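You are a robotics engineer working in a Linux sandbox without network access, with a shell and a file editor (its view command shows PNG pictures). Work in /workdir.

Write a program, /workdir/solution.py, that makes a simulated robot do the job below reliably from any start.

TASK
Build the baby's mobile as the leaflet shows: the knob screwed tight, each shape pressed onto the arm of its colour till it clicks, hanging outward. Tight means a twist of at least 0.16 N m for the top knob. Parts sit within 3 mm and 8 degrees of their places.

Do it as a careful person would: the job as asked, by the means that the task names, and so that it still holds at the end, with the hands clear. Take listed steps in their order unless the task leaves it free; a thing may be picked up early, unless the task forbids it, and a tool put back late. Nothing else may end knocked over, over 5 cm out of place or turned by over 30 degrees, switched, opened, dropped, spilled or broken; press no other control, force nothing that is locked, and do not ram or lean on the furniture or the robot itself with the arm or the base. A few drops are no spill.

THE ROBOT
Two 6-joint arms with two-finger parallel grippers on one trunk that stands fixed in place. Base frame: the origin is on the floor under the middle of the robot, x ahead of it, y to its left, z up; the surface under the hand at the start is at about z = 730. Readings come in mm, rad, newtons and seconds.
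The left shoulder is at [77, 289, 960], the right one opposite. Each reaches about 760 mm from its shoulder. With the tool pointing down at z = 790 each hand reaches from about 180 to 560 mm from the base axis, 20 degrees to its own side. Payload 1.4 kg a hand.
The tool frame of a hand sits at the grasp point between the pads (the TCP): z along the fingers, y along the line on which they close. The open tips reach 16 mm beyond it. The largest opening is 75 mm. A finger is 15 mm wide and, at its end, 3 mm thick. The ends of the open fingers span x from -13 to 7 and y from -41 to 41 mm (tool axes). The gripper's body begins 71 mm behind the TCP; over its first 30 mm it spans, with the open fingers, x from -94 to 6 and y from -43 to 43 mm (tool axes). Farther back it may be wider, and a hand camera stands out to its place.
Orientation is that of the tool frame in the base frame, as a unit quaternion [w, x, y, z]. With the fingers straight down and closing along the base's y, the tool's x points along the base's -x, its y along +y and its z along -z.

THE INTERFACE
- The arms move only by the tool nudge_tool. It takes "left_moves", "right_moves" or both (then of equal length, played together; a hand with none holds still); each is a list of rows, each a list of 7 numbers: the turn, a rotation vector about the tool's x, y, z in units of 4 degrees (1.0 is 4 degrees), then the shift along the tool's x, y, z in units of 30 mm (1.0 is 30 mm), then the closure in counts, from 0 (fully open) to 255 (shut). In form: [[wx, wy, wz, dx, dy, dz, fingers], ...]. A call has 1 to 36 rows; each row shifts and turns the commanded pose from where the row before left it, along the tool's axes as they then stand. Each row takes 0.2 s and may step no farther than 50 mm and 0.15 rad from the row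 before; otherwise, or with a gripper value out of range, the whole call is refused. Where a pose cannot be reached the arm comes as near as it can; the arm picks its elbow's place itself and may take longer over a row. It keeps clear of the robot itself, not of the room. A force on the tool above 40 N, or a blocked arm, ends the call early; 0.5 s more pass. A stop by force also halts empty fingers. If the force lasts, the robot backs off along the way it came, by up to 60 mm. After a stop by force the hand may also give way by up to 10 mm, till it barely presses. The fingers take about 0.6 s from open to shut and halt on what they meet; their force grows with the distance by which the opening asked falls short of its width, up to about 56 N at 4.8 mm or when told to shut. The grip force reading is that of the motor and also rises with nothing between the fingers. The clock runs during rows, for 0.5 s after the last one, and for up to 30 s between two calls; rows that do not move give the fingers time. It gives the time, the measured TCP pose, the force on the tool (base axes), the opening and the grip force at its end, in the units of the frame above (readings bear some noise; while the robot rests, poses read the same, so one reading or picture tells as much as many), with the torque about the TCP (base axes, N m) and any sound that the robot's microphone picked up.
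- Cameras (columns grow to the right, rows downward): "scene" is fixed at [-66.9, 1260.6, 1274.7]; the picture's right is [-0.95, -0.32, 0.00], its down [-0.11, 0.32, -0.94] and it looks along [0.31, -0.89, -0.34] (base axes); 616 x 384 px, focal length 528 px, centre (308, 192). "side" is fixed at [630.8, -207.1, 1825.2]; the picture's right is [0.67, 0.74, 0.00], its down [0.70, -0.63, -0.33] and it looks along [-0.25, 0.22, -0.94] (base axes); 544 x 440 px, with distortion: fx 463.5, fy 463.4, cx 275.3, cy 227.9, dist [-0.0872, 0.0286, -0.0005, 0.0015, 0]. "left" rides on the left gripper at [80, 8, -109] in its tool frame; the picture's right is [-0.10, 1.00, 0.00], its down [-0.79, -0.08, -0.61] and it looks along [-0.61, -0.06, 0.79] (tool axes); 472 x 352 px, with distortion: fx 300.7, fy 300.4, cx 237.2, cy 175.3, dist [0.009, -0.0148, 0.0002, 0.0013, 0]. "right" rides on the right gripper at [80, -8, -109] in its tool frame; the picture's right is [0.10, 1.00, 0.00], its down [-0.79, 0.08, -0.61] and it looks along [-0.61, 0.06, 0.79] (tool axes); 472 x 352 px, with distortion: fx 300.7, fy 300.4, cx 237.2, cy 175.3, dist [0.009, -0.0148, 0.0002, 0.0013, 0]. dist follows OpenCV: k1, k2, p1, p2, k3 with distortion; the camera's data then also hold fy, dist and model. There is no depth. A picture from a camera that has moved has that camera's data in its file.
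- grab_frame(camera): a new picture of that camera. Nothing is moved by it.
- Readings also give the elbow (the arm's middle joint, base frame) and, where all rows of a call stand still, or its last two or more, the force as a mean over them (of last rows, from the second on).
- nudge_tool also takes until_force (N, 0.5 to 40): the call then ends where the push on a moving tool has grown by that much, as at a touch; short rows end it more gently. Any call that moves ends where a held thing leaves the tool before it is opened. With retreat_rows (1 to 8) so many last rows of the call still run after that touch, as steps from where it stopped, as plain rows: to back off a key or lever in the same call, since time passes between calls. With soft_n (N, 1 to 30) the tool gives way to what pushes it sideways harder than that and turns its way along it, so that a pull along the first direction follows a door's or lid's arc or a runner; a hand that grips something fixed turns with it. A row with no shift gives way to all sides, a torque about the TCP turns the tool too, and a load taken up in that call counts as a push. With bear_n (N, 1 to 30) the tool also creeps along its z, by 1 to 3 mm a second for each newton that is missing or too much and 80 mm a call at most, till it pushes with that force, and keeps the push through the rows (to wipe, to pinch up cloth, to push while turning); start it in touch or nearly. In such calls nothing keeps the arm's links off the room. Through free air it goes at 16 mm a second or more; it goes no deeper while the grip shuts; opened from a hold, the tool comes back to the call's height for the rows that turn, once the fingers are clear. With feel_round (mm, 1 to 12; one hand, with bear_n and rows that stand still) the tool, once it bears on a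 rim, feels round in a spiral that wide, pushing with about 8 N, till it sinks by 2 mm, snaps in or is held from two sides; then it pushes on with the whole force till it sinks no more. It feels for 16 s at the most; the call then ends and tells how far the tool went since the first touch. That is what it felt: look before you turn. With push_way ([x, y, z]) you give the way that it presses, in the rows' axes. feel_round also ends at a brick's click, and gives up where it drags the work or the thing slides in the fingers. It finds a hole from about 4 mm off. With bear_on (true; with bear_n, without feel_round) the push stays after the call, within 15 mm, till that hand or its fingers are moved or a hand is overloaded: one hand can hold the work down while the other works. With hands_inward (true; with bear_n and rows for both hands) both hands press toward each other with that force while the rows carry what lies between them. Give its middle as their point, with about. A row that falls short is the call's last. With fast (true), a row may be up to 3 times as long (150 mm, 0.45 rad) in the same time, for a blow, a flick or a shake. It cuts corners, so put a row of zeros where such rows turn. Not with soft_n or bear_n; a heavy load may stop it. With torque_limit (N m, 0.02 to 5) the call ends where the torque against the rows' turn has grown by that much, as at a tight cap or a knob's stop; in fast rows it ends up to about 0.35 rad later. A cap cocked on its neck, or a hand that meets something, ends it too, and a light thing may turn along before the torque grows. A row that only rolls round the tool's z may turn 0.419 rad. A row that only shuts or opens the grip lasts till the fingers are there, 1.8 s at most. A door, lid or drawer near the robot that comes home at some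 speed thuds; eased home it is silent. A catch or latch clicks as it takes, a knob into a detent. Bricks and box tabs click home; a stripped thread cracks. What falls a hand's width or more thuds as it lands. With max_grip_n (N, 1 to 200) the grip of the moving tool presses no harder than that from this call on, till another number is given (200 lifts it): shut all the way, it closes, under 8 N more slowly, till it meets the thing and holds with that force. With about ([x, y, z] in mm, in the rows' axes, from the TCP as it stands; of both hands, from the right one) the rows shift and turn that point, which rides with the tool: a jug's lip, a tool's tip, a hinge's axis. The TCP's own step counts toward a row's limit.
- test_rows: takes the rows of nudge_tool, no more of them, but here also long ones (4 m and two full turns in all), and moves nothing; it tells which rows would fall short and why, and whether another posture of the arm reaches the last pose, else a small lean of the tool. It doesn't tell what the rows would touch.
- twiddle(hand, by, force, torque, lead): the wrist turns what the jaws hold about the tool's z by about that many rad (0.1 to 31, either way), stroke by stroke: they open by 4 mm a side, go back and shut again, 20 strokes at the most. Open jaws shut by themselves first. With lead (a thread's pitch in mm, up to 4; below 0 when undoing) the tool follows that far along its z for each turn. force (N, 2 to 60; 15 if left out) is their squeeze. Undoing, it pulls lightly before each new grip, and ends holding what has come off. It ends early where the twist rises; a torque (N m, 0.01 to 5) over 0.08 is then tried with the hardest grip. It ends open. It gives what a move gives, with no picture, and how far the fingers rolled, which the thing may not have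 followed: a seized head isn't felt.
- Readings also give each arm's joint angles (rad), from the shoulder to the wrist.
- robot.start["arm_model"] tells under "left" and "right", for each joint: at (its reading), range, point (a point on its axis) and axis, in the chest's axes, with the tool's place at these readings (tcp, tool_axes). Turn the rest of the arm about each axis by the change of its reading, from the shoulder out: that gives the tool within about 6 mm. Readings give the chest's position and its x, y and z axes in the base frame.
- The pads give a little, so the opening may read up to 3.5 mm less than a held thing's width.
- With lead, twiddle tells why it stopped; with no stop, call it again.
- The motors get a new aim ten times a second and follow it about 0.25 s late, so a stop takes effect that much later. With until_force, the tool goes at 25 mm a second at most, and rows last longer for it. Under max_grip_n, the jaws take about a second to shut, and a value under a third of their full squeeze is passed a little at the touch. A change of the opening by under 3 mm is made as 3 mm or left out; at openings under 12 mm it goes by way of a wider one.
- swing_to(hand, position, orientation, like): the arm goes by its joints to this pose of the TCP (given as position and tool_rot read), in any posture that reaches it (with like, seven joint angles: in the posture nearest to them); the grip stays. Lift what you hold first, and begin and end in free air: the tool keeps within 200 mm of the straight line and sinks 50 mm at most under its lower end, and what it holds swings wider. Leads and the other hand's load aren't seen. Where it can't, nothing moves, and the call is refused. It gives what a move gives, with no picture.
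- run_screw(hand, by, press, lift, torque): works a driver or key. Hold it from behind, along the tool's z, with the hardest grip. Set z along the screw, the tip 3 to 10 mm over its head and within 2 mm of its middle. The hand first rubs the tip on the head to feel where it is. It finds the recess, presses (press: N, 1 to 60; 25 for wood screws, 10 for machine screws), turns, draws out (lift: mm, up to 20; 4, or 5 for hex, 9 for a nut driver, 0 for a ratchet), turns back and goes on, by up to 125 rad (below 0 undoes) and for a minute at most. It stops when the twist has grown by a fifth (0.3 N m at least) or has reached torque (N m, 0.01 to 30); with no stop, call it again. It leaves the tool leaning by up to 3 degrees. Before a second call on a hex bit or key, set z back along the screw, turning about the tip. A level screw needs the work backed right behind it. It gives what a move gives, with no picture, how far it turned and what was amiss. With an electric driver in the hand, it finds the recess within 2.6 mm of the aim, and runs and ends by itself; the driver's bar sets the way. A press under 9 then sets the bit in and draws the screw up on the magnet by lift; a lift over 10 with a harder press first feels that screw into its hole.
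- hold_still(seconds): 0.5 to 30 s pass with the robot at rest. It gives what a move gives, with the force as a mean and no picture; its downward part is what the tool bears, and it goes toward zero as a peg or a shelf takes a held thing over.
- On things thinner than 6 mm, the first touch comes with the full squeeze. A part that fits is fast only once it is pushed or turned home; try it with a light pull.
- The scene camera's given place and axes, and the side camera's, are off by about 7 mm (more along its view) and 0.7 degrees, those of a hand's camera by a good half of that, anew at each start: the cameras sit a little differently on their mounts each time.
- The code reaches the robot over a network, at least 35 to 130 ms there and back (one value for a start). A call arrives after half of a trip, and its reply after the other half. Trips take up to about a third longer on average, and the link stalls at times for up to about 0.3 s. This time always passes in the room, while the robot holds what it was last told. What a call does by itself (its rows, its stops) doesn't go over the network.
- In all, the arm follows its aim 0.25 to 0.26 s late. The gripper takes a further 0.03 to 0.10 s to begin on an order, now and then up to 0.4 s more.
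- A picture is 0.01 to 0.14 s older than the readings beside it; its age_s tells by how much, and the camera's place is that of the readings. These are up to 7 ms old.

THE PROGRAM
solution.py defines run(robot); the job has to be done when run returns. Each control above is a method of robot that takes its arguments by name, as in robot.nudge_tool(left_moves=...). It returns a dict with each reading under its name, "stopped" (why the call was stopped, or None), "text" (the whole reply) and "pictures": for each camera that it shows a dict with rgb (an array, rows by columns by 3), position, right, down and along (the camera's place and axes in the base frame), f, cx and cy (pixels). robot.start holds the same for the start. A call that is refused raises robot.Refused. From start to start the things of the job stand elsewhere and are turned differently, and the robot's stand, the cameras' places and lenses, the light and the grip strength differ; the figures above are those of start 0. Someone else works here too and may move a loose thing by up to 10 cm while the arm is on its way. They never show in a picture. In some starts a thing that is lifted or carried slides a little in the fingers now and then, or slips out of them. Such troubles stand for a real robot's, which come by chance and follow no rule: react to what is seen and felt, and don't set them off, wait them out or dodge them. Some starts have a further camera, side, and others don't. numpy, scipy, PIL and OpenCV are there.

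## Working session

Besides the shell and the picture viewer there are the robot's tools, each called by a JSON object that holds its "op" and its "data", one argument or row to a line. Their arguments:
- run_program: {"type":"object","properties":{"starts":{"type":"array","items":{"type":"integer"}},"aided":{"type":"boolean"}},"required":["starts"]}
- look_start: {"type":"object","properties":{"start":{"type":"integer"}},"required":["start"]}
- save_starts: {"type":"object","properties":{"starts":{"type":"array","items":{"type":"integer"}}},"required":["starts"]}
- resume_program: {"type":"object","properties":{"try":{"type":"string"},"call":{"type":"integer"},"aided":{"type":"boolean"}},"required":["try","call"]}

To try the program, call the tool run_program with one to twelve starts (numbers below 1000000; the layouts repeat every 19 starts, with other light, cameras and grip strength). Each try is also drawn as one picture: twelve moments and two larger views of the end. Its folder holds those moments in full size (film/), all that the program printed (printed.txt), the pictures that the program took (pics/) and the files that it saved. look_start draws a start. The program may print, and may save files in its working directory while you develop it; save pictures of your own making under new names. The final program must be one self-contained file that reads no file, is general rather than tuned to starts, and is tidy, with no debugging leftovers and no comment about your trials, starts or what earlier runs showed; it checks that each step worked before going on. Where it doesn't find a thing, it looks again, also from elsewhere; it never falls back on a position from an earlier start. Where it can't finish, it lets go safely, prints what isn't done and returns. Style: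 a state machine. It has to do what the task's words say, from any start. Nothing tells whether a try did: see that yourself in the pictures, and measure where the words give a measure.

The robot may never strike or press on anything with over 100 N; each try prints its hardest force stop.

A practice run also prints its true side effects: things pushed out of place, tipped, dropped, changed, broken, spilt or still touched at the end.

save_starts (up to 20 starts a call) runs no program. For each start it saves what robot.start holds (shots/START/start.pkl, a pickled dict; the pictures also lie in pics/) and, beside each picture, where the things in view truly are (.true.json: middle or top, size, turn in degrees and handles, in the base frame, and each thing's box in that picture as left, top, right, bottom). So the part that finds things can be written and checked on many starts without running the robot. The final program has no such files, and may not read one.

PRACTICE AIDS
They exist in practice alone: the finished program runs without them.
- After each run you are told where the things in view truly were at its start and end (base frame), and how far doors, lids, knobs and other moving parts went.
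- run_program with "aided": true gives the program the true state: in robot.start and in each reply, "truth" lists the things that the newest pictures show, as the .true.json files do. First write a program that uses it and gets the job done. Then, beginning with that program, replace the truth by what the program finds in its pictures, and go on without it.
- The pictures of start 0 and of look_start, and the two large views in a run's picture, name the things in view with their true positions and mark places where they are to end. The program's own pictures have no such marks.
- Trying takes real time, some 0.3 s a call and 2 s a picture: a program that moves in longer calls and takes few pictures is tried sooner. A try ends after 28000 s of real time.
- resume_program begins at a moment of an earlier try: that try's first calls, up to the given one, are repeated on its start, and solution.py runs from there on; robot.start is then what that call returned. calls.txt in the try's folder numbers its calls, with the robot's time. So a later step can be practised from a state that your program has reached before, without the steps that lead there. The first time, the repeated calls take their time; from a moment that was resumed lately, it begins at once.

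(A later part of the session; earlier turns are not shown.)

View /workdir/v/a.png

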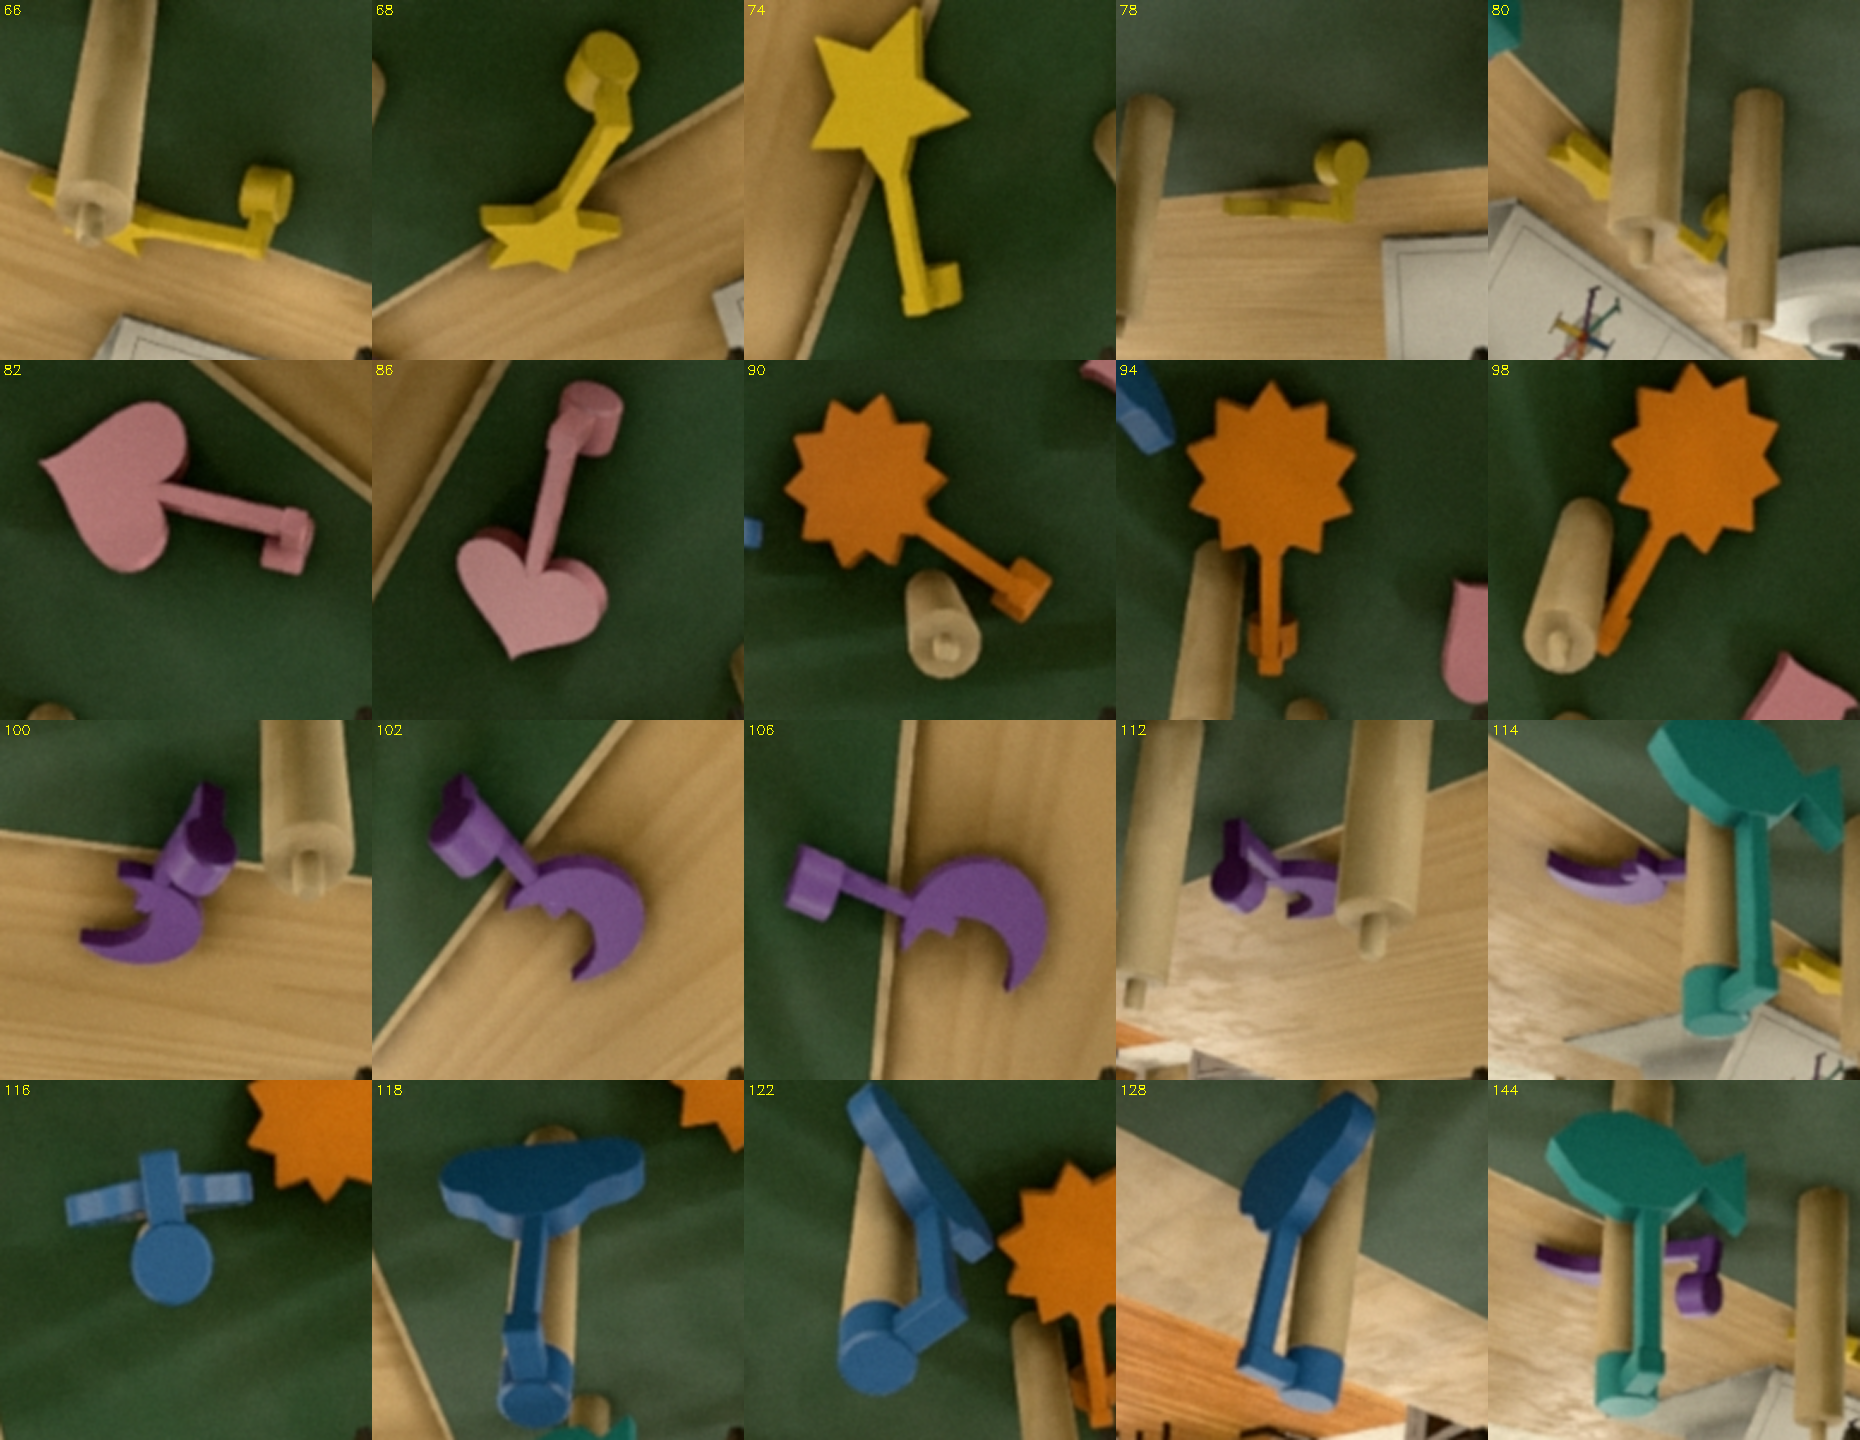

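View /workdir/v/b.png

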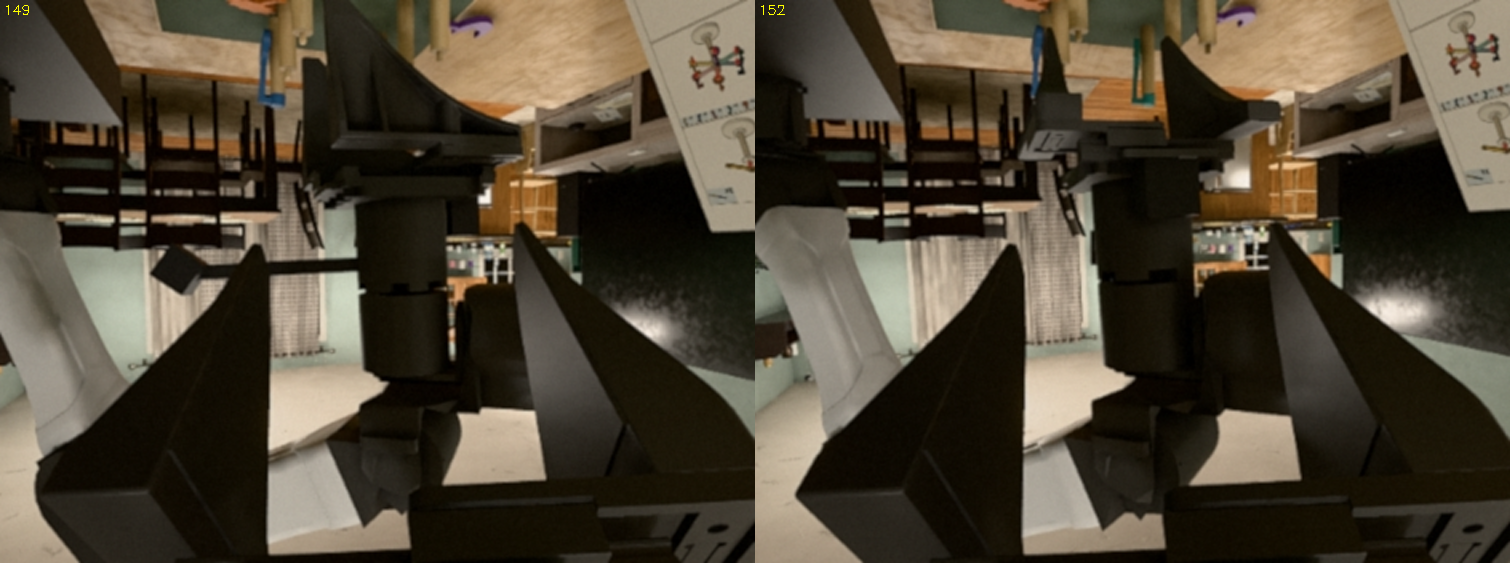

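```bash
cd /workdir
cat > dev/geo.py <<'E'
def ring(n, z, radius=None, flats=None):
    """n points round the z axis: on a circle, or on a hexagon with a flat toward +x."""
    a = np.arange(n) * 2 * np.pi / n + np.pi / 6
    r = radius if flats is None else flats / 2 / np.cos((a + np.pi / 6) % (np.pi / 3) - np.pi / 6)
    return np.stack([r * np.cos(a), r * np.sin(a), np.full(n, float(z))], 1)


def triangulate(points):
    """Ear clipping of a counter-clockwise polygon."""
    def area(a, b, c):
        return (b[0] - a[0]) * (c[1] - a[1]) - (b[1] - a[1]) * (c[0] - a[0])
    points, left, out = np.asarray(points).tolist(), list(range(len(points))), []
    while len(left) > 2:
        for k in range(len(left)):
            ear = left[k - 2], left[k - 1], left[k]
            a, b, c = (points[i] for i in ear)
            others = (points[i] for i in left if i not in ear)
            if area(a, b, c) > 1e-9 and not any(min(area(a, b, p), area(b, c, p), area(c, a, p)) > -1e-9 for p in others):
                break
        out.append(ear)
        del left[k - 1]
    return out


def loft(rings, closed=False):
    """A solid through rings of equal length; closed joins the last ring to the first, else both ends are capped."""
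    n, m = len(rings[0]), len(rings)
    faces = []
    for k in range(m if closed else m - 1):
        for i in range(n):
            a, b, c, d = k * n + i, k * n + (i + 1) % n, (k + 1) % m * n + (i + 1) % n, (k + 1) % m * n + i
            faces += [(a, b, c), (a, c, d)]
    if not closed:
        faces += [(c, b, a) for a, b, c in triangulate(rings[0][:, :2])]
        faces += [tuple((m - 1) * n + i for i in t) for t in triangulate(rings[-1][:, :2])]
    return np.concatenate(rings), np.array(faces)


def prism(outline, z0, z1):
    outline = np.array(outline, float)
    if cv2.contourArea(outline.astype(np.float32), True) < 0:
        outline = outline[::-1]
    return loft([np.column_stack([outline, np.full(len(outline), z)]) for z in (z0, z1)])


def box(x0, x1, y0, y1, z0, z1):
    return prism([(x0, y0), (x1, y0), (x1, y1), (x0, y1)], z0, z1)


def placed(solid, shift=(0, 0, 0), turn=np.eye(3)):
    return solid[0] @ turn.T + shift, solid[1]


class Model:
    """A triangle mesh made of (solid, colour) pieces, with points sampled along its edges."""

    def __init__(self, pieces, spacing=2.0):
        offsets = np.cumsum([0] + [len(solid[0]) for solid, _ in pieces])
        self.verts = np.concatenate([solid[0] for solid, _ in pieces])
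        self.faces = np.concatenate([solid[1] + o for (solid, _), o in zip(pieces, offsets)])
        self.colours = np.concatenate([[COLOURS.index(c)] * len(solid[1]) for solid, c in pieces])
        a, b, c = (self.verts[self.faces[:, i]] for i in range(3))
        normals = np.cross(b - a, c - a)
        self.normals = normals / np.maximum(np.linalg.norm(normals, axis=1, keepdims=True), 1e-9)
        owner = {(f[i - 1], f[i]): k for k, f in enumerate(self.faces.tolist()) for i in range(3)}
        edges = np.array([(i, j, k, owner[j, i]) for (i, j), k in owner.items() if i < j])
        bend = np.sum(self.normals[edges[:, 2]] * self.normals[edges[:, 3]], 1)
        edges, bend = edges[bend < 0.9999], bend[bend < 0.9999]
        along = self.verts[edges[:, 1]] - self.verts[edges[:, 0]]
        length = np.linalg.norm(along, axis=1)
        count = np.maximum(1, np.round(length / spacing)).astype(int)
        index = np.repeat(np.arange(len(edges)), count)
        self.part = np.concatenate([(np.arange(n) + 0.5) / n for n in count])
        self.ends = edges[index, :2]
        self.points = self.verts[self.ends[:, 0]] + along[index] * self.part[:, None]
        self.tangents = (along / length[:, None])[index]
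        self.sides = edges[index, 2:]
        self.sharp = bend[index] < 0.8
        self.span = (length / count)[index]
        self.middle = (self.verts.min(0) + self.verts.max(0)) / 2
        self.radius = np.linalg.norm(self.verts - self.middle, axis=1).max()


def nearest_face(rays, verts, faces):
    """For rays (x/z, y/z) and a mesh in the camera's frame: depth and number of the first face hit (inf, -1 for none)."""
    depth, hit = np.full(len(rays), np.inf), np.full(len(rays), -1)
    a, b, c = (verts[faces[:, i]] for i in range(3))
    sides = np.stack([np.cross(b, c), np.cross(c, a), np.cross(a, b)])
    volume = np.sum(a * sides[0], 1)
    front = np.flatnonzero((volume < -1e-9) & (np.maximum(np.maximum(a[:, 2], b[:, 2]), c[:, 2]) > 0))
    if len(front) and len(rays):
        w = np.column_stack([rays, np.ones(len(rays))]) @ (sides[:, front] / volume[front, None]).transpose(0, 2, 1)
        closeness = np.where(w.min(0) >= 0, w.sum(0), 0)
        best = closeness.argmax(1)
        top = closeness[np.arange(len(rays)), best]
        seen = top > 0
        depth[seen], hit[seen] = 1 / top[seen], front[best[seen]]
    return depth, hit
E
cat > dev/cal0.py <<'E'
import sys; sys.path.insert(0,'/workdir/dev'); sys.path.insert(0,'/workdir')
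from base1 import *
from mont import mont
COLOURS=['white','wood','red','yellow','blue','pink','teal','orange','purple','steel','dark','green']
exec(open('/workdir/dev/geo.py').read())
def T4(p,R): T=np.eye(4);T[:3,:3]=R;T[:3,3]=p;return T
def inv(T): return T4(-T[:3,:3].T@T[:3,3],T[:3,:3].T)
def ap(T,X): return X@T[:3,:3].T+T[:3,3]
def ex(v): return T4(v[:3],rv(v[3:]))
def ln(T): return np.r_[T[:3,3],lg(T[:3,:3])]
class Pic:
    def __init__(s,d,side=None,read=None):
        s.raw=d['rgb'];s.f=d['f'];s.side=side
        K=np.array([[d['f'],0,d['cx']],[0,d.get('fy',d['f']),d['cy']],[0,0,1]]);s.K=K;s.dist=np.array(d.get('dist',np.zeros(5)))
        s.im=s.raw.astype(np.float32)
        U,_,V=np.linalg.svd(np.stack([d['right'],d['down'],d['along']],1));s.T0=T4(d['position'],U@V);s.T=s.T0.copy()
        s.h,s.w=s.raw.shape[:2];s.read=read
    def px(s,X):
        x,y=X[:,0]/X[:,2],X[:,1]/X[:,2];r=x*x+y*y;k1,k2,p1,p2,k3=s.dist;g=1+r*(k1+r*(k2+r*k3))
        return np.stack([s.K[0,0]*(x*g+2*p1*x*y+p2*(r+2*x*x))+s.K[0,2]+PO,s.K[1,1]*(y*g+p1*(r+2*y*y)+2*p2*x*y)+s.K[1,2]+PO],1)
    def ray(s,u):
        x=cv2.undistortPoints(np.array(u,float).reshape(-1,1,2)-PO,s.K,s.dist)[:,0];return np.column_stack([x,np.ones(len(x))])
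PO=-0.5
def visible(pic,m,T,others=()):
    X=ap(T,m.points);eye=inv(T)[:3,3];v=eye-m.points
    f=[np.sum(m.normals[m.sides[:,k]]*v,1)>0 for k in (0,1)]
    sil=f[0]^f[1]
    ok=(sil|(m.sharp&f[0]&f[1]))&(X[:,2]>15)&(np.abs(X[:,:2]).max(1)<X[:,2])
    i=np.flatnonzero(ok);u=pic.px(X[i]);i=i[(u>3).all(1)&(u[:,0]<pic.w-4)&(u[:,1]<pic.h-4)]
    for mm,TT in [(m,T)]+list(others):
        d,_=nearest_face(X[i,:2]/X[i,2:],ap(TT,mm.verts),mm.faces);i=i[d>X[i,2]-0.3]
    u=pic.px(X[i]);t=pic.px(X[i]+m.tangents[i]@T[:3,:3].T*.1)-u;l=np.linalg.norm(t,axis=1);t/=l[:,None]+1e-12
    n=np.stack([t[:,1],-t[:,0]],1)*np.where(f[0][i],-1,1)[:,None]
    return i,u,n,sil[i],l*10*m.span[i]
def profile(im,u,n,K,st=.5):
    s=np.arange(-K,K+.01,st);P=(u[:,None]+n[:,None]*s[None,:,None]).astype(np.float32);t=np.stack([n[:,1],-n[:,0]],1)[:,None].astype(np.float32)
    return s,sum(cv2.remap(im,P+t*k*.8,None,cv2.INTER_CUBIC,borderMode=cv2.BORDER_REPLICATE) for k in (-1,0,1))/3
def search(pic,u,n,sig,thr=5):
    K=np.ceil(2.5*sig+2);s,P=profile(pic.im,u,n,K)
    g=np.linalg.norm(P[:,2:]-P[:,:-2],axis=2);s=s[1:-1]
    pk=(g[:,1:-1]>=g[:,2:])&(g[:,1:-1]>g[:,:-2]);sc=np.where(pk,np.sqrt(g[:,1:-1])*np.exp(-.5*(s[1:-1]/(1.3*sig))**2),0)
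    j=sc.argmax(1)+1;r=np.arange(len(u));a,b,c=g[r,j-1],g[r,j],g[r,j+1]
    d=s[j]+.25*(a-c)/np.minimum(a-2*b+c,-1e-6)
    return d,np.where((sc.max(1)>0)&(b>thr),b,0)
def draw(pic,objs,scale=3,boxx=None,col=(0,255,255)):
    im=cv2.resize(np.ascontiguousarray(pic.raw[:,:,::-1]),None,fx=scale,fy=scale,interpolation=cv2.INTER_CUBIC)
    L=[(m,inv(pic.T)@T) for m,T in objs]
    for k,(m,T) in enumerate(L):
        i,u,n,sil,w=visible(pic,m,T,L[:k]+L[k+1:])
        for p,q in zip(u,sil): cv2.circle(im,tuple(np.round((p+.5)*scale-.5).astype(int).tolist()),1 if scale>2 else 0,(255,0,255) if q else (255,255,0),-1)
    if boxx: im=im[int(boxx[1]*scale):int(boxx[3]*scale),int(boxx[0]*scale):int(boxx[2]*scale)]
    return im
G=dict(fr=62,fh=24,fc=2,br=22,bh=42,bc=1.5,sa=21,sc=24,sd=3,ma=20,ml=162,pa=13,pl=196,tr=3,tl=210,dr=26,dh=8,ha=14,aw=9,ah=9,al=115,hub=32,px=107,pr=3,ph=19,qr=8,qh=84,qpr=2.5,qph=95,qx=130,qy=80,qx0=0,qy0=300)
def models(G):
    g=type('G',(),G);M={}
    n=48
    M['foot']=Model([(loft([ring(n,0,g.fr),ring(n,g.fh-g.fc,g.fr),ring(n,g.fh,g.fr-g.fc),ring(n,g.fh,g.br),ring(n,g.bh-g.bc,g.br),ring(n,g.bh,g.br-g.bc),ring(n,g.bh,flats=g.sc),ring(n,g.bh-g.sd,flats=g.sa),ring(n,0,flats=g.sa)],True),'white')],4)
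    M['mast']=Model([(loft([ring(6,0,flats=g.ma),ring(6,g.ml,flats=g.ma),ring(6,g.ml,flats=g.pa),ring(6,g.pl,flats=g.pa)]),'wood'),(loft([ring(12,g.pl,g.tr),ring(12,g.tl,g.tr)]),'steel')],3)
    M['disc']=Model([(loft([ring(36,0,g.dr),ring(36,g.dh,g.dr),ring(36,g.dh,flats=g.ha),ring(36,0,flats=g.ha)],True),'white')])
    pin=loft([ring(18,g.ah,g.pr),ring(18,g.ph,g.pr)])
    M['arm']=Model([(loft([ring(6,0,flats=g.hub),ring(6,g.ah,flats=g.hub),ring(6,g.ah,flats=g.ha),ring(6,0,flats=g.ha)],True),'wood'),(box(g.hub/2,g.al,-g.aw,g.aw,0,g.ah),'yellow'),(box(-g.al,-g.hub/2,-g.aw,g.aw,0,g.ah),'blue'),(placed(pin,(g.px,0,0)),'wood'),(placed(pin,(-g.px,0,0)),'wood')],3)
    M['post']=Model([(loft([ring(18,0,g.qr),ring(18,g.qh,g.qr),ring(18,g.qh,g.qpr),ring(18,g.qph,g.qpr)]),'wood')],4)
    M['board']=Model([(box(-460,460,-170,170,0,9),'wood')],10)
    return M
def scene(o,M):
    T=truth(o);S={}
    for n,t in T.items():
        if 'yaw' not in t: continue
        c=np.array(t['centre']);z=t['foot_top_z'][0];R=Rz(t['yaw'])
        k={'foot':'foot','disc':'disc','arm':'arm','board':'board'}.get(n.split()[-1])
        if k: S[n]=(k,T4([c[0],c[1],z],R))
    return S
def load(run):
    L=pickle.load(open(f'/workdir/runs/{run}/log.pkl','rb'));P={}
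    for i,e in enumerate(L):
        if e[0]=='pic': P[i+1]=Pic(e[4]['pictures'][e[1]],e[1],e[2]);P[i+1].o=e[4];P[i+1].prev=L[i-1]
    return P
E
python3 - <<'E'
exec(open('dev/cal0.py').read())
M=models(G);P=load('003_start13')
ims=[]
for i in (3,9,21,25,33,39):
    p=P[i];S=scene(p.o,M)
    t=time.time();ims.append(draw(p,[(M[k],T) for k,T in S.values()],1.3));print(time.time()-t)
mont(ims,'v/a.png',3)
E
```

```text
0.017759323120117188
0.010578393936157227
0.011027812957763672
0.011526107788085938
0.011177539825439453
0.01396942138671875
```

View /workdir/v/a.png

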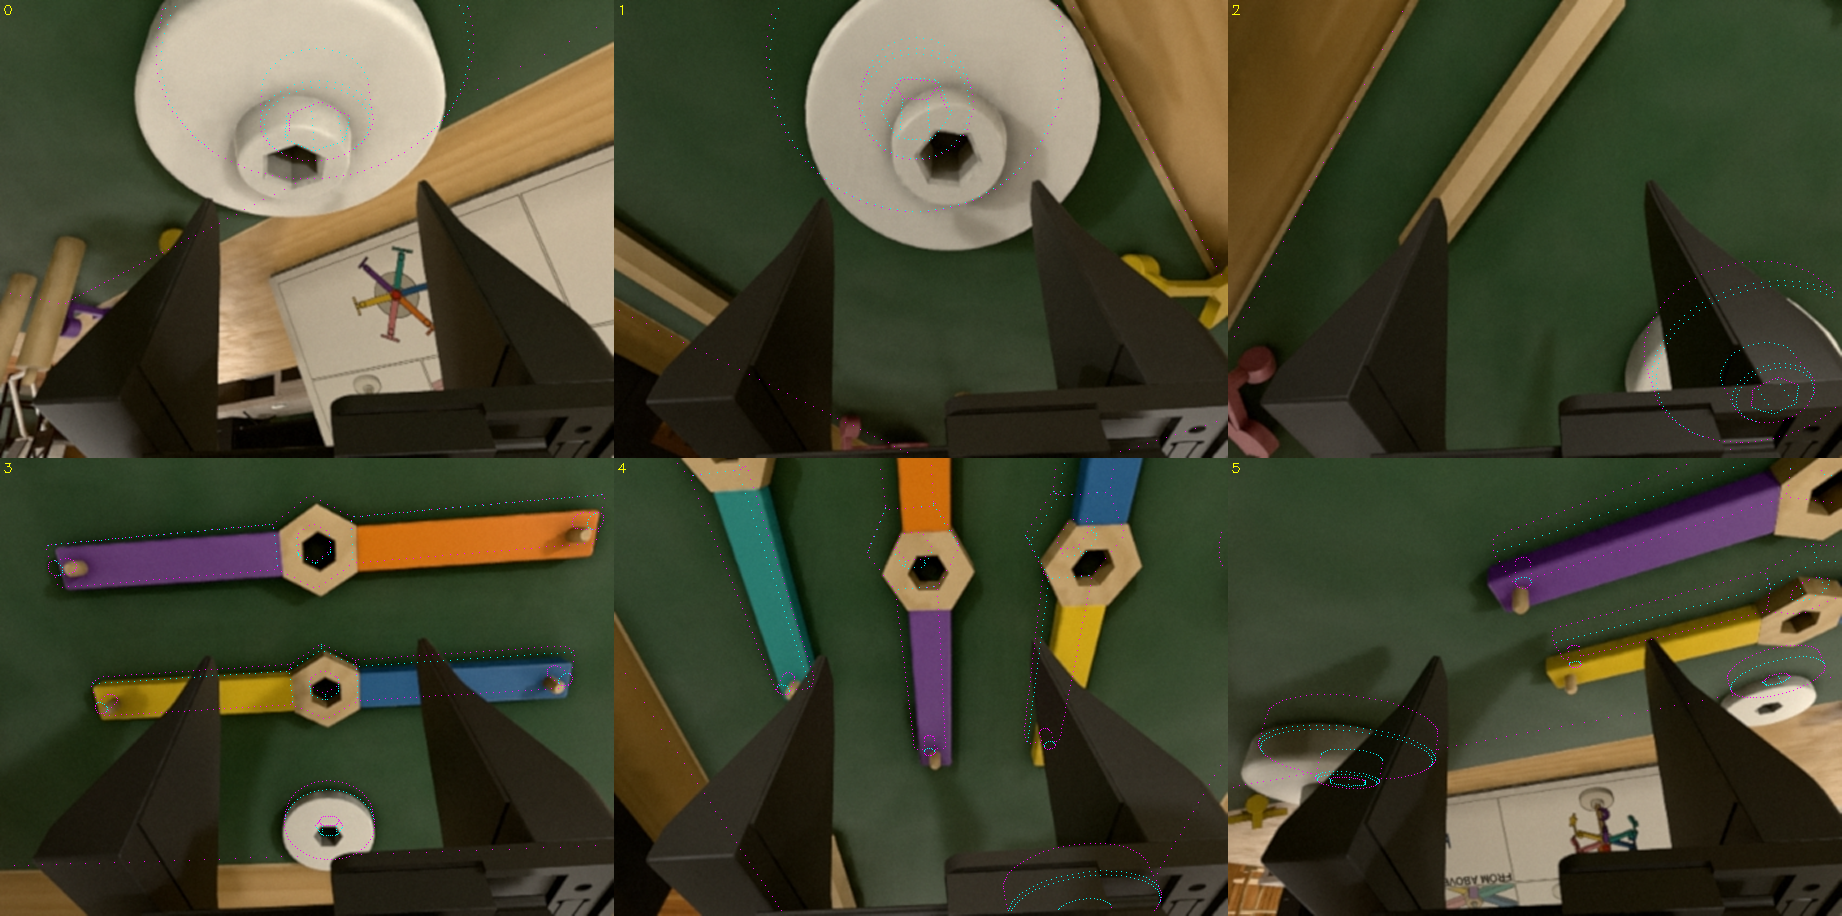

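```bash
cd /workdir; cat > dev/e3.py <<'E'
PTS=np.array([[0,40,16],[0,-40,16],[-94,45,-71],[-94,-45,-71],[6,80,-80],[6,-80,-80],[-94,80,-80],[-94,-80,-80],[95,0,-109],[80,0,-90],[-44,0,-200],[-44,0,-166]],float)
def okpose(A,p,B):
    X=p+PTS@B.T
    return X[:,2].min()>865 and X[:,0].min()>170 and X[:,0].max()<590 and margin(ik(A.side,p,B))>0.05
def run(robot):
    L=Arm(robot,'left'); R=Arm(robot,'right'); L.v=R.v=False
    T=truth(robot.start); rng=np.random.default_rng(int(abs(T['top knob']['centre'][0])))
    c=lambda n:np.array(T[n]['centre'])
    park={'left':([200,480,1000],DOWN),'right':([200,-480,1000],DOWN)}
    for A,O in ((L,R),(R,L)):
        O.goj(*park[O.side]); n=0
        tg=[c('weighted foot')*.5+c('mobile mast')*.5+[0,60*SG[A.side],0],c('weighted foot')+[0,50*SG[A.side],0]]+([c('orange and purple arm')+[0,-50,0]] if A is L else [])
        while n<36:
            t=tg[n%len(tg)]+rng.normal(0,20,3)*[1,1,0]
            p,B=A.view(t,rng.uniform(250,400),rng.uniform(-180,180),rng.uniform(-25,55),row=100)
            B=B@Rz(rng.uniform(-30,30)); t0,C=camT(A.side); p=t-B@C@unit([0,-.25,1])*rng.uniform(250,400)-B@t0
            if not okpose(A,p,B): continue
            q=ik(A.side,p,B);q0=ik(A.side,A.p,A.R)
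            if n and not all(okpose(A,*fk(A.side,q0+(q-q0)*k/10)) for k in range(1,10)): continue
            A.goq(q,still=1); A.pic(); n+=1
            if n%9==0:
                for sgn in (1,-1):
                    dq=sgn*0.09*np.array([1,-1,1,-1,1,1])*rng.choice([-1,1],6) if sgn>0 else -dq
                    if margin(q+dq)>0: A.goq(q+dq); A.goq(q,still=1); A.pic()
    dump()
E
cat dev/base1.py dev/e3.py > solution.py
```

```text
(no output)
```

{"op": "run_program", "data": {
  "starts": [13,3,18],
  "aided": true
}}

```text
start 13: the program ran to its end; ended at 293 s after 182 calls; force stops 0; side effects: none; picture: runs/004_start13/film.png
truly, at the start (base frame, mm): weighted foot middle [476.0, 2.0, 760.0], turned -75.0 degrees; mobile mast middle [275.0, 15.0, 749.0], turned 117.0 degrees; hub disc middle [514.0, 302.0, 743.0], turned -123.0 degrees; yellow and blue arm middle [425.0, 305.0, 748.0], turned -90.0 degrees; pink and teal arm middle [292.0, 289.0, 748.0], turned 92.0 degrees; orange and purple arm middle [360.0, 305.0, 748.0], turned 90.0 degrees; top knob middle [573.0, 376.0, 742.0], turned -78.0 degrees; yellow hanging star middle [531.0, -163.0, 743.0], turned -15.0 degrees; blue hanging cloud middle [335.0, -370.0, 799.0], turned 0.0 degrees; pink hanging heart middle [249.0, -204.0, 744.0], turned -118.0 degrees; teal hanging fish middle [465.0, -370.0, 800.0], turned 0.0 degrees; orange hanging sun middle [316.0, -292.0, 745.0], turned -112.0 degrees; purple hanging moon middle [557.0, -309.0, 753.0], turned 0.0 degrees; green project board middle [375.0, 15.0, 782.0], turned -90.0 degrees; baby mobile leaflet middle [716.0, 59.0, 863.0], turned -91.0 degrees
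truly, at the end (base frame, mm): weighted foot middle [476.0, 2.0, 760.0], turned -75.0 degrees; mobile mast middle [275.0, 15.0, 749.0], turned 117.0 degrees; hub disc middle [514.0, 302.0, 743.0], turned -123.0 degrees; yellow and blue arm middle [425.0, 305.0, 748.0], turned -90.0 degrees; pink and teal arm middle [292.0, 289.0, 748.0], turned 92.0 degrees; orange and purple arm middle [360.0, 305.0, 748.0], turned 90.0 degrees; top knob middle [573.0, 376.0, 742.0], turned -78.0 degrees; yellow hanging star middle [531.0, -163.0, 743.0], turned -15.0 degrees; blue hanging cloud middle [335.0, -370.0, 799.0], turned 0.0 degrees; pink hanging heart middle [249.0, -204.0, 744.0], turned -118.0 degrees; teal hanging fish middle [465.0, -370.0, 800.0], turned 0.0 degrees; orange hanging sun middle [316.0, -292.0, 745.0], turned -112.0 degrees; purple hanging moon middle [557.0, -309.0, 753.0], turned 0.0 degrees; green project board middle [375.0, 15.0, 782.0], turned -90.0 degrees; baby mobile leaflet middle [716.0, 59.0, 863.0], turned -91.0 degrees; toddler t-shirt middle [508.0, 638.0, 765.0], its own corners (two of the hem, then the upper outer ends) [[415.0, 614.0, 734.0], [508.0, 608.0, 731.0], [584.0, 573.0, 733.0], [476.0, 733.0, 731.0]], the middle of its top edge [599.0, 679.0, 739.0], 22% lying open

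start 3: the program ran to its end; ended at 256 s after 194 calls; force stops 0; side effects: none; picture: runs/004_start3/film.png
truly, at the start (base frame, mm): weighted foot middle [527.0, 101.0, 760.0], turned -84.0 degrees; mobile mast middle [327.0, 118.0, 749.0], turned 117.0 degrees; hub disc middle [582.0, 327.0, 743.0], turned -23.0 degrees; yellow and blue arm middle [475.0, 409.0, 748.0], turned -90.0 degrees; pink and teal arm middle [305.0, 448.0, 748.0], turned -80.0 degrees; orange and purple arm middle [410.0, 409.0, 748.0], turned 90.0 degrees; top knob middle [461.0, 230.0, 751.0], turned 28.0 degrees; yellow hanging star middle [570.0, -85.0, 745.0], turned -121.0 degrees; blue hanging cloud middle [390.0, -267.0, 799.0], turned 0.0 degrees; pink hanging heart middle [303.0, -203.0, 745.0], turned -116.0 degrees; teal hanging fish middle [520.0, -266.0, 800.0], turned 0.0 degrees; orange hanging sun middle [357.0, -107.0, 745.0], turned 84.0 degrees; purple hanging moon middle [592.0, -168.0, 755.0], turned 3.0 degrees; green project board middle [427.0, 119.0, 782.0], turned -90.0 degrees
truly, at the end (base frame, mm): weighted foot middle [527.0, 101.0, 760.0], turned -84.0 degrees; mobile mast middle [327.0, 118.0, 749.0], turned 117.0 degrees; hub disc middle [582.0, 327.0, 743.0], turned -23.0 degrees; yellow and blue arm middle [475.0, 409.0, 748.0], turned -90.0 degrees; pink and teal arm middle [305.0, 448.0, 748.0], turned -80.0 degrees; orange and purple arm middle [410.0, 409.0, 748.0], turned 90.0 degrees; top knob middle [461.0, 230.0, 751.0], turned 28.0 degrees; yellow hanging star middle [570.0, -85.0, 745.0], turned -121.0 degrees; blue hanging cloud middle [390.0, -267.0, 799.0], turned 0.0 degrees; pink hanging heart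 middle [303.0, -203.0, 745.0], turned -116.0 degrees; teal hanging fish middle [520.0, -266.0, 800.0], turned 0.0 degrees; orange hanging sun middle [357.0, -107.0, 745.0], turned 84.0 degrees; purple hanging moon middle [592.0, -168.0, 755.0], turned 3.0 degrees; green project board middle [427.0, 119.0, 782.0], turned -90.0 degrees; baby mobile leaflet middle [760.0, 84.0, 863.0], turned -89.0 degrees

start 18: the program ran to its end; ended at 261 s after 191 calls; force stops 0; side effects: none; picture: runs/004_start18/film.png
truly, at the start (base frame, mm): weighted foot middle [508.0, 52.0, 760.0], turned -90.0 degrees; mobile mast middle [368.0, 52.0, 749.0], turned 100.0 degrees; hub disc middle [693.0, 324.0, 734.0], turned -159.0 degrees; yellow and blue arm middle [519.0, 342.0, 748.0], turned -90.0 degrees; pink and teal arm middle [378.0, 330.0, 748.0], turned 87.0 degrees; orange and purple arm middle [458.0, 280.0, 748.0], turned -92.0 degrees; top knob middle [561.0, 156.0, 751.0], turned 144.0 degrees; yellow hanging star middle [628.0, -58.0, 740.0], turned 135.0 degrees; blue hanging cloud middle [428.0, -333.0, 799.0], turned 0.0 degrees; pink hanging heart middle [351.0, -121.0, 744.0], turned -156.0 degrees; teal hanging fish middle [558.0, -334.0, 800.0], turned 0.0 degrees; orange hanging sun middle [365.0, -223.0, 745.0], turned 42.0 degrees; purple hanging moon middle [653.0, -213.0, 750.0], turned 0.0 degrees; green project board middle [468.0, 52.0, 782.0], turned -90.0 degrees
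truly, at the end (base frame, mm): weighted foot middle [508.0, 52.0, 760.0], turned -90.0 degrees; mobile mast middle [368.0, 52.0, 749.0], turned 100.0 degrees; hub disc middle [693.0, 324.0, 734.0], turned -159.0 degrees; yellow and blue arm middle [519.0, 342.0, 748.0], turned -90.0 degrees; pink and teal arm middle [378.0, 330.0, 748.0], turned 87.0 degrees; orange and purple arm middle [458.0, 280.0, 748.0], turned -92.0 degrees; top knob middle [561.0, 156.0, 751.0], turned 144.0 degrees; yellow hanging star middle [628.0, -58.0, 740.0], turned 135.0 degrees; blue hanging cloud middle [428.0, -333.0, 799.0], turned 0.0 degrees; pink hanging heart middle [351.0, -121.0, 744.0], turned -156.0 degrees; teal hanging fish middle [558.0, -334.0, 800.0], turned 0.0 degrees; orange hanging sun middle [365.0, -223.0, 745.0], turned 42.0 degrees; purple hanging moon middle [653.0, -213.0, 750.0], turned 0.0 degrees; green project board middle [468.0, 52.0, 782.0], turned -90.0 degrees; baby mobile leaflet middle [773.0, 51.0, 863.0], turned -90.0 degrees
```

```bash
cd /workdir; ls runs; df -h . | tail -1; du -sh runs
```

```text
002_start13
003_start13
004_start13
004_start18
004_start3
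/dev/vda        252G  1.7G   80G   3% /
271M	runs
```

```bash
cd /workdir; cat > dev/cal1.py <<'E'
exec(open('/workdir/dev/cal0.py').read())
from scipy.optimize import least_squares
def mastT(t,b):
    # lying along the board, stud toward -y, on a flat
    c=np.array(t['centre']);z=Rz(b['yaw'])@[1,0,0];x=np.array([0,0,1.]);R=np.stack([x,np.cross(z,x),z],1)
    return T4(c-z*105,R)
def scene2(o,M):
    S=scene(o,M);T=truth(o);S['mobile mast']=('mast',mastT(T['mobile mast'],T['green project board']))
    return S
def boxfit(p,M):
    S=scene2(p.o,M);T=truth(p.o);B=[]
    for n,t in T.items():
        if 'box' not in t or 'board' in n or 'leaflet' in n or 'shirt' in n: continue
        if n in S: B.append((ap(S[n][1],M[S[n][0]].verts),t['box']))
        elif 'knob' in n: B.append((np.concatenate([ring(12,z,r) for z,r in ((-12.5,13),(-8,15),(6,15),(12.5,10))])+t['centre'],t['box']))
    if not B: return 0
    def res(v):
        Ti=inv(p.T0@ex(v));r=[v[:3]/8,v[3:]/.05]
        for X,b in B:
            Y=ap(Ti,X)
            if Y[:,2].min()<20 or np.abs(Y[:,:2]/Y[:,2:]).max()>1.6: r.append(np.zeros(4));continue
            u=p.px(Y);e=np.r_[u.min(0),u.max(0)]-b
            r.append(e*[b[0]>1,b[1]>1,b[2]<470,b[3]<350])
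        return np.concatenate(r)
    v=np.zeros(6)
    for sc in (20,8,3,1.5): v=least_squares(res,v,loss='cauchy',f_scale=sc,x_scale=[1,1,1,.003,.003,.003]).x
    p.T=p.T0@ex(v);r=res(v)[6:];return int(((np.abs(r)<2)&(r!=0)).sum())
def fingermask(p):
    m=np.zeros((p.h,p.w),np.uint8)
    if p.side=='left': polys=[[(150,135),(185,145),(185,352),(0,352),(0,290),(110,190)],[(305,122),(340,125),(472,250),(472,352),(240,352),(240,285),(325,285)]]
    else: polys=[[(150,112),(180,125),(160,280),(260,275),(260,352),(0,352),(0,240)],[(300,130),(335,130),(472,290),(472,352),(295,352)]]
    for q in polys: cv2.fillPoly(m,[np.array(q)],1)
    m[320:]=1
    return m
def measure(p,objs,sig,skip=()):
    L=[(m,inv(p.T)@T) for m,T in objs];out=[];mask=fingermask(p)
    for k,(m,T) in enumerate(L):
        i,u,n,sil,w=visible(p,m,T,L[:k]+L[k+1:])
        ok=mask[u[:,1].astype(int),u[:,0].astype(int)]==0
        if sig>1.2: ok&=sil
        i,u,n,sil,w=i[ok],u[ok],n[ok],sil[ok],w[ok]
        if len(i)==0 or k in skip: out.append(None);continue
        d,g=search(p,u,n,sig);ok=g>0
        out.append((i[ok],u[ok]+n[ok]*d[ok,None],n[ok],np.sqrt(np.minimum(w[ok],4)/4)*np.minimum(1,g[ok]/20),sil[ok]))
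    return out
def edgefit(p,objs,sigs=(3,2,1.2,.8,.8),skip=()):
    for sig in sigs:
        ms=measure(p,objs,sig,skip);D=[(ap(T,m.points[e[0]]),*e[1:4]) for (m,T),e in zip(objs,ms) if e is not None]
        if not D: return 9,0,None
        X,U,N,W=(np.concatenate(a) for a in zip(*D))
        def res(v):
            T=p.T@ex(v);e=ln(inv(p.T0)@T)
            return np.r_[np.sum((p.px(ap(inv(T),X))-U)*N,1)*W,e[:3]/30,e[3:]/.2]
        s=least_squares(res,np.zeros(6),loss='cauchy',f_scale=sig*.4,x_scale=[1,1,1,.003,.003,.003]);p.T=p.T@ex(s.x)
    r=s.fun[:-6]/W;p.H=s.jac.T@s.jac
    return np.median(np.abs(r)),len(r),np.sqrt(np.diag(np.linalg.inv(p.H)))*[1,1,1,57,57,57]
E
python3 - <<'E'
exec(open('dev/cal1.py').read())
G.update(px=105)
M=models(G)
for run in ('004_start13','004_start3','004_start18'):
  P=load(run);out={}
  for i,p in P.items():
    nb=boxfit(p,M);S=scene2(p.o,M);objs=[(M[k],T) for k,T in S.values()]
    r=edgefit(p,objs);out[i]=(p.T,nb,r)
    if run=='004_start13' and i%8<2: print(i,p.side,nb,r,ln(inv(p.T0)@p.T)*[1,1,1,57.3,57.3,57.3])
  pickle.dump(out,open(f'dev/{run}.cam','wb'))
  if run=='004_start13':
    k=list(P)[::15];mont([draw(P[i],[(M[k],T) for k,T in scene2(P[i].o,M).values()],1.3) for i in k],'v/a.png',3,1,k)
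E
```

```text
9 left 0 (np.float64(0.7891979323247178), 232, array([3.44, 4.02, 2.9 , 0.62, 0.47, 0.71])) [18.41 -1.33 -0.47  0.17 -2.96 -0.01]
17 left 0 (np.float64(0.6542621316762185), 517, array([2.45, 1.52, 0.6 , 0.23, 0.35, 0.15])) [-0.69  8.46 -1.42  1.01 -0.1  -1.03]
25 left 0 (np.float64(0.8131876227607943), 581, array([2.68, 2.1 , 0.96, 0.33, 0.41, 0.3 ])) [  9.19 -15.6   -3.15  -2.09  -1.26   0.26]
33 left 0 (np.float64(0.5565213908190304), 263, array([1.91, 1.16, 0.98, 0.17, 0.29, 0.22])) [-1.86  9.65  9.37  2.21  0.46 -0.22]
41 left 0 (np.float64(0.6429562297519407), 627, array([1.72, 1.  , 0.63, 0.19, 0.31, 0.17])) [ 0.2   2.2   4.83 -0.03  1.37 -0.06]
49 left 0 (np.float64(0.8544194433390164), 435, array([1.6 , 1.52, 0.64, 0.24, 0.26, 0.17])) [20.35  5.53 -3.07  0.76 -3.49 -1.26]
57 left 0 (np.float64(0.6777133982318326), 602, array([0.97, 1.11, 0.44, 0.21, 0.15, 0.12])) [-8.31  3.91  2.32  0.82  1.64  0.73]
65 left 0 (np.float64(0.8156866349390329), 585, array([2.31, 2.21, 1.57, 0.34, 0.33, 0.18])) [ -8.06 -14.48  -1.32  -2.15   0.79   0.55]
73 left 0 (np.float64(0.83343719079774), 402, array([1.97, 2.95, 1.18, 0.6 , 0.38, 0.23])) [-2.77  1.37  0.83  0.17  1.    0.42]
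81 left 0 (np.float64(0.7857090610132128), 528, array([3.36, 1.98, 1.01, 0.33, 0.47, 0.16])) [15.57 -7.54 -0.46 -1.72 -1.97 -1.84]
89 left 0 (np.float64(0.7377445094017211), 341, array([2.68, 3.42, 1.  , 0.49, 0.34, 0.17])) [ 4.29 -2.78 -4.45  0.15 -0.62 -0.14]
97 right 0 (np.float64(0.8431642008575935), 772, array([1.29, 2.26, 0.97, 0.34, 0.19, 0.13])) [13.63 -3.77  2.04 -0.24 -1.55 -0.02]
105 right 0 (np.float64(0.8288889124516603), 970, array([1.35, 1.82, 1.28, 0.23, 0.16, 0.16])) [-3.01  5.68  6.61  1.46  0.24  0.33]
113 right 0 (np.float64(0.7678069224351693), 552, array([1.97, 2.51, 0.74, 0.4 , 0.3 , 0.18])) [-17.22  14.37  -2.69   2.59   2.51   0.34]
120 right 0 (np.float64(0.5822078459997755), 581, array([3.62, 5.01, 1.28, 0.67, 0.52, 0.13])) [-11.77   3.61  -8.02   0.51   2.02  -0.7 ]
128 right 0 (np.float64(0.41081032922315186), 234, array([8.66, 2.83, 2.33, 0.43, 1.5 , 0.21])) [ -9.71 -11.35   5.65  -1.66   1.63  -1.85]
137 right 0 (np.float64(0.535517682871283), 390, array([4.11, 1.88, 1.1 , 0.27, 0.67, 0.2 ])) [13.03 -4.47  6.91 -0.01 -1.81 -2.17]
145 right 0 (np.float64(0.8350790268843387), 1053, array([1.29, 1.06, 1.05, 0.17, 0.17, 0.16])) [-8.74 -1.3   5.07  0.75  0.88  0.77]
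153 right 0 (np.float64(0.8431216073277799), 975, array([1.81, 3.01, 1.63, 0.45, 0.21, 0.24])) [-5.4  20.46  5.19  3.63  0.68  1.35]
160 right 0 (np.float64(0.8076774502877788), 484, array([1.7 , 2.72, 1.41, 0.49, 0.29, 0.18])) [ 1.17 18.59 -3.93  3.11 -0.68  0.73]
168 right 0 (np.float64(0.8256953151475743), 414, array([1.66, 2.75, 2.04, 0.47, 0.29, 0.21])) [ 8.81  5.48 -9.33  1.38 -1.62  0.65]
176 right 0 (np.float64(0.47900662486937434), 395, array([3.18, 2.5 , 1.16, 0.41, 0.59, 0.15])) [ -8.3  -10.98   3.64  -1.77   1.19  -1.62]
```

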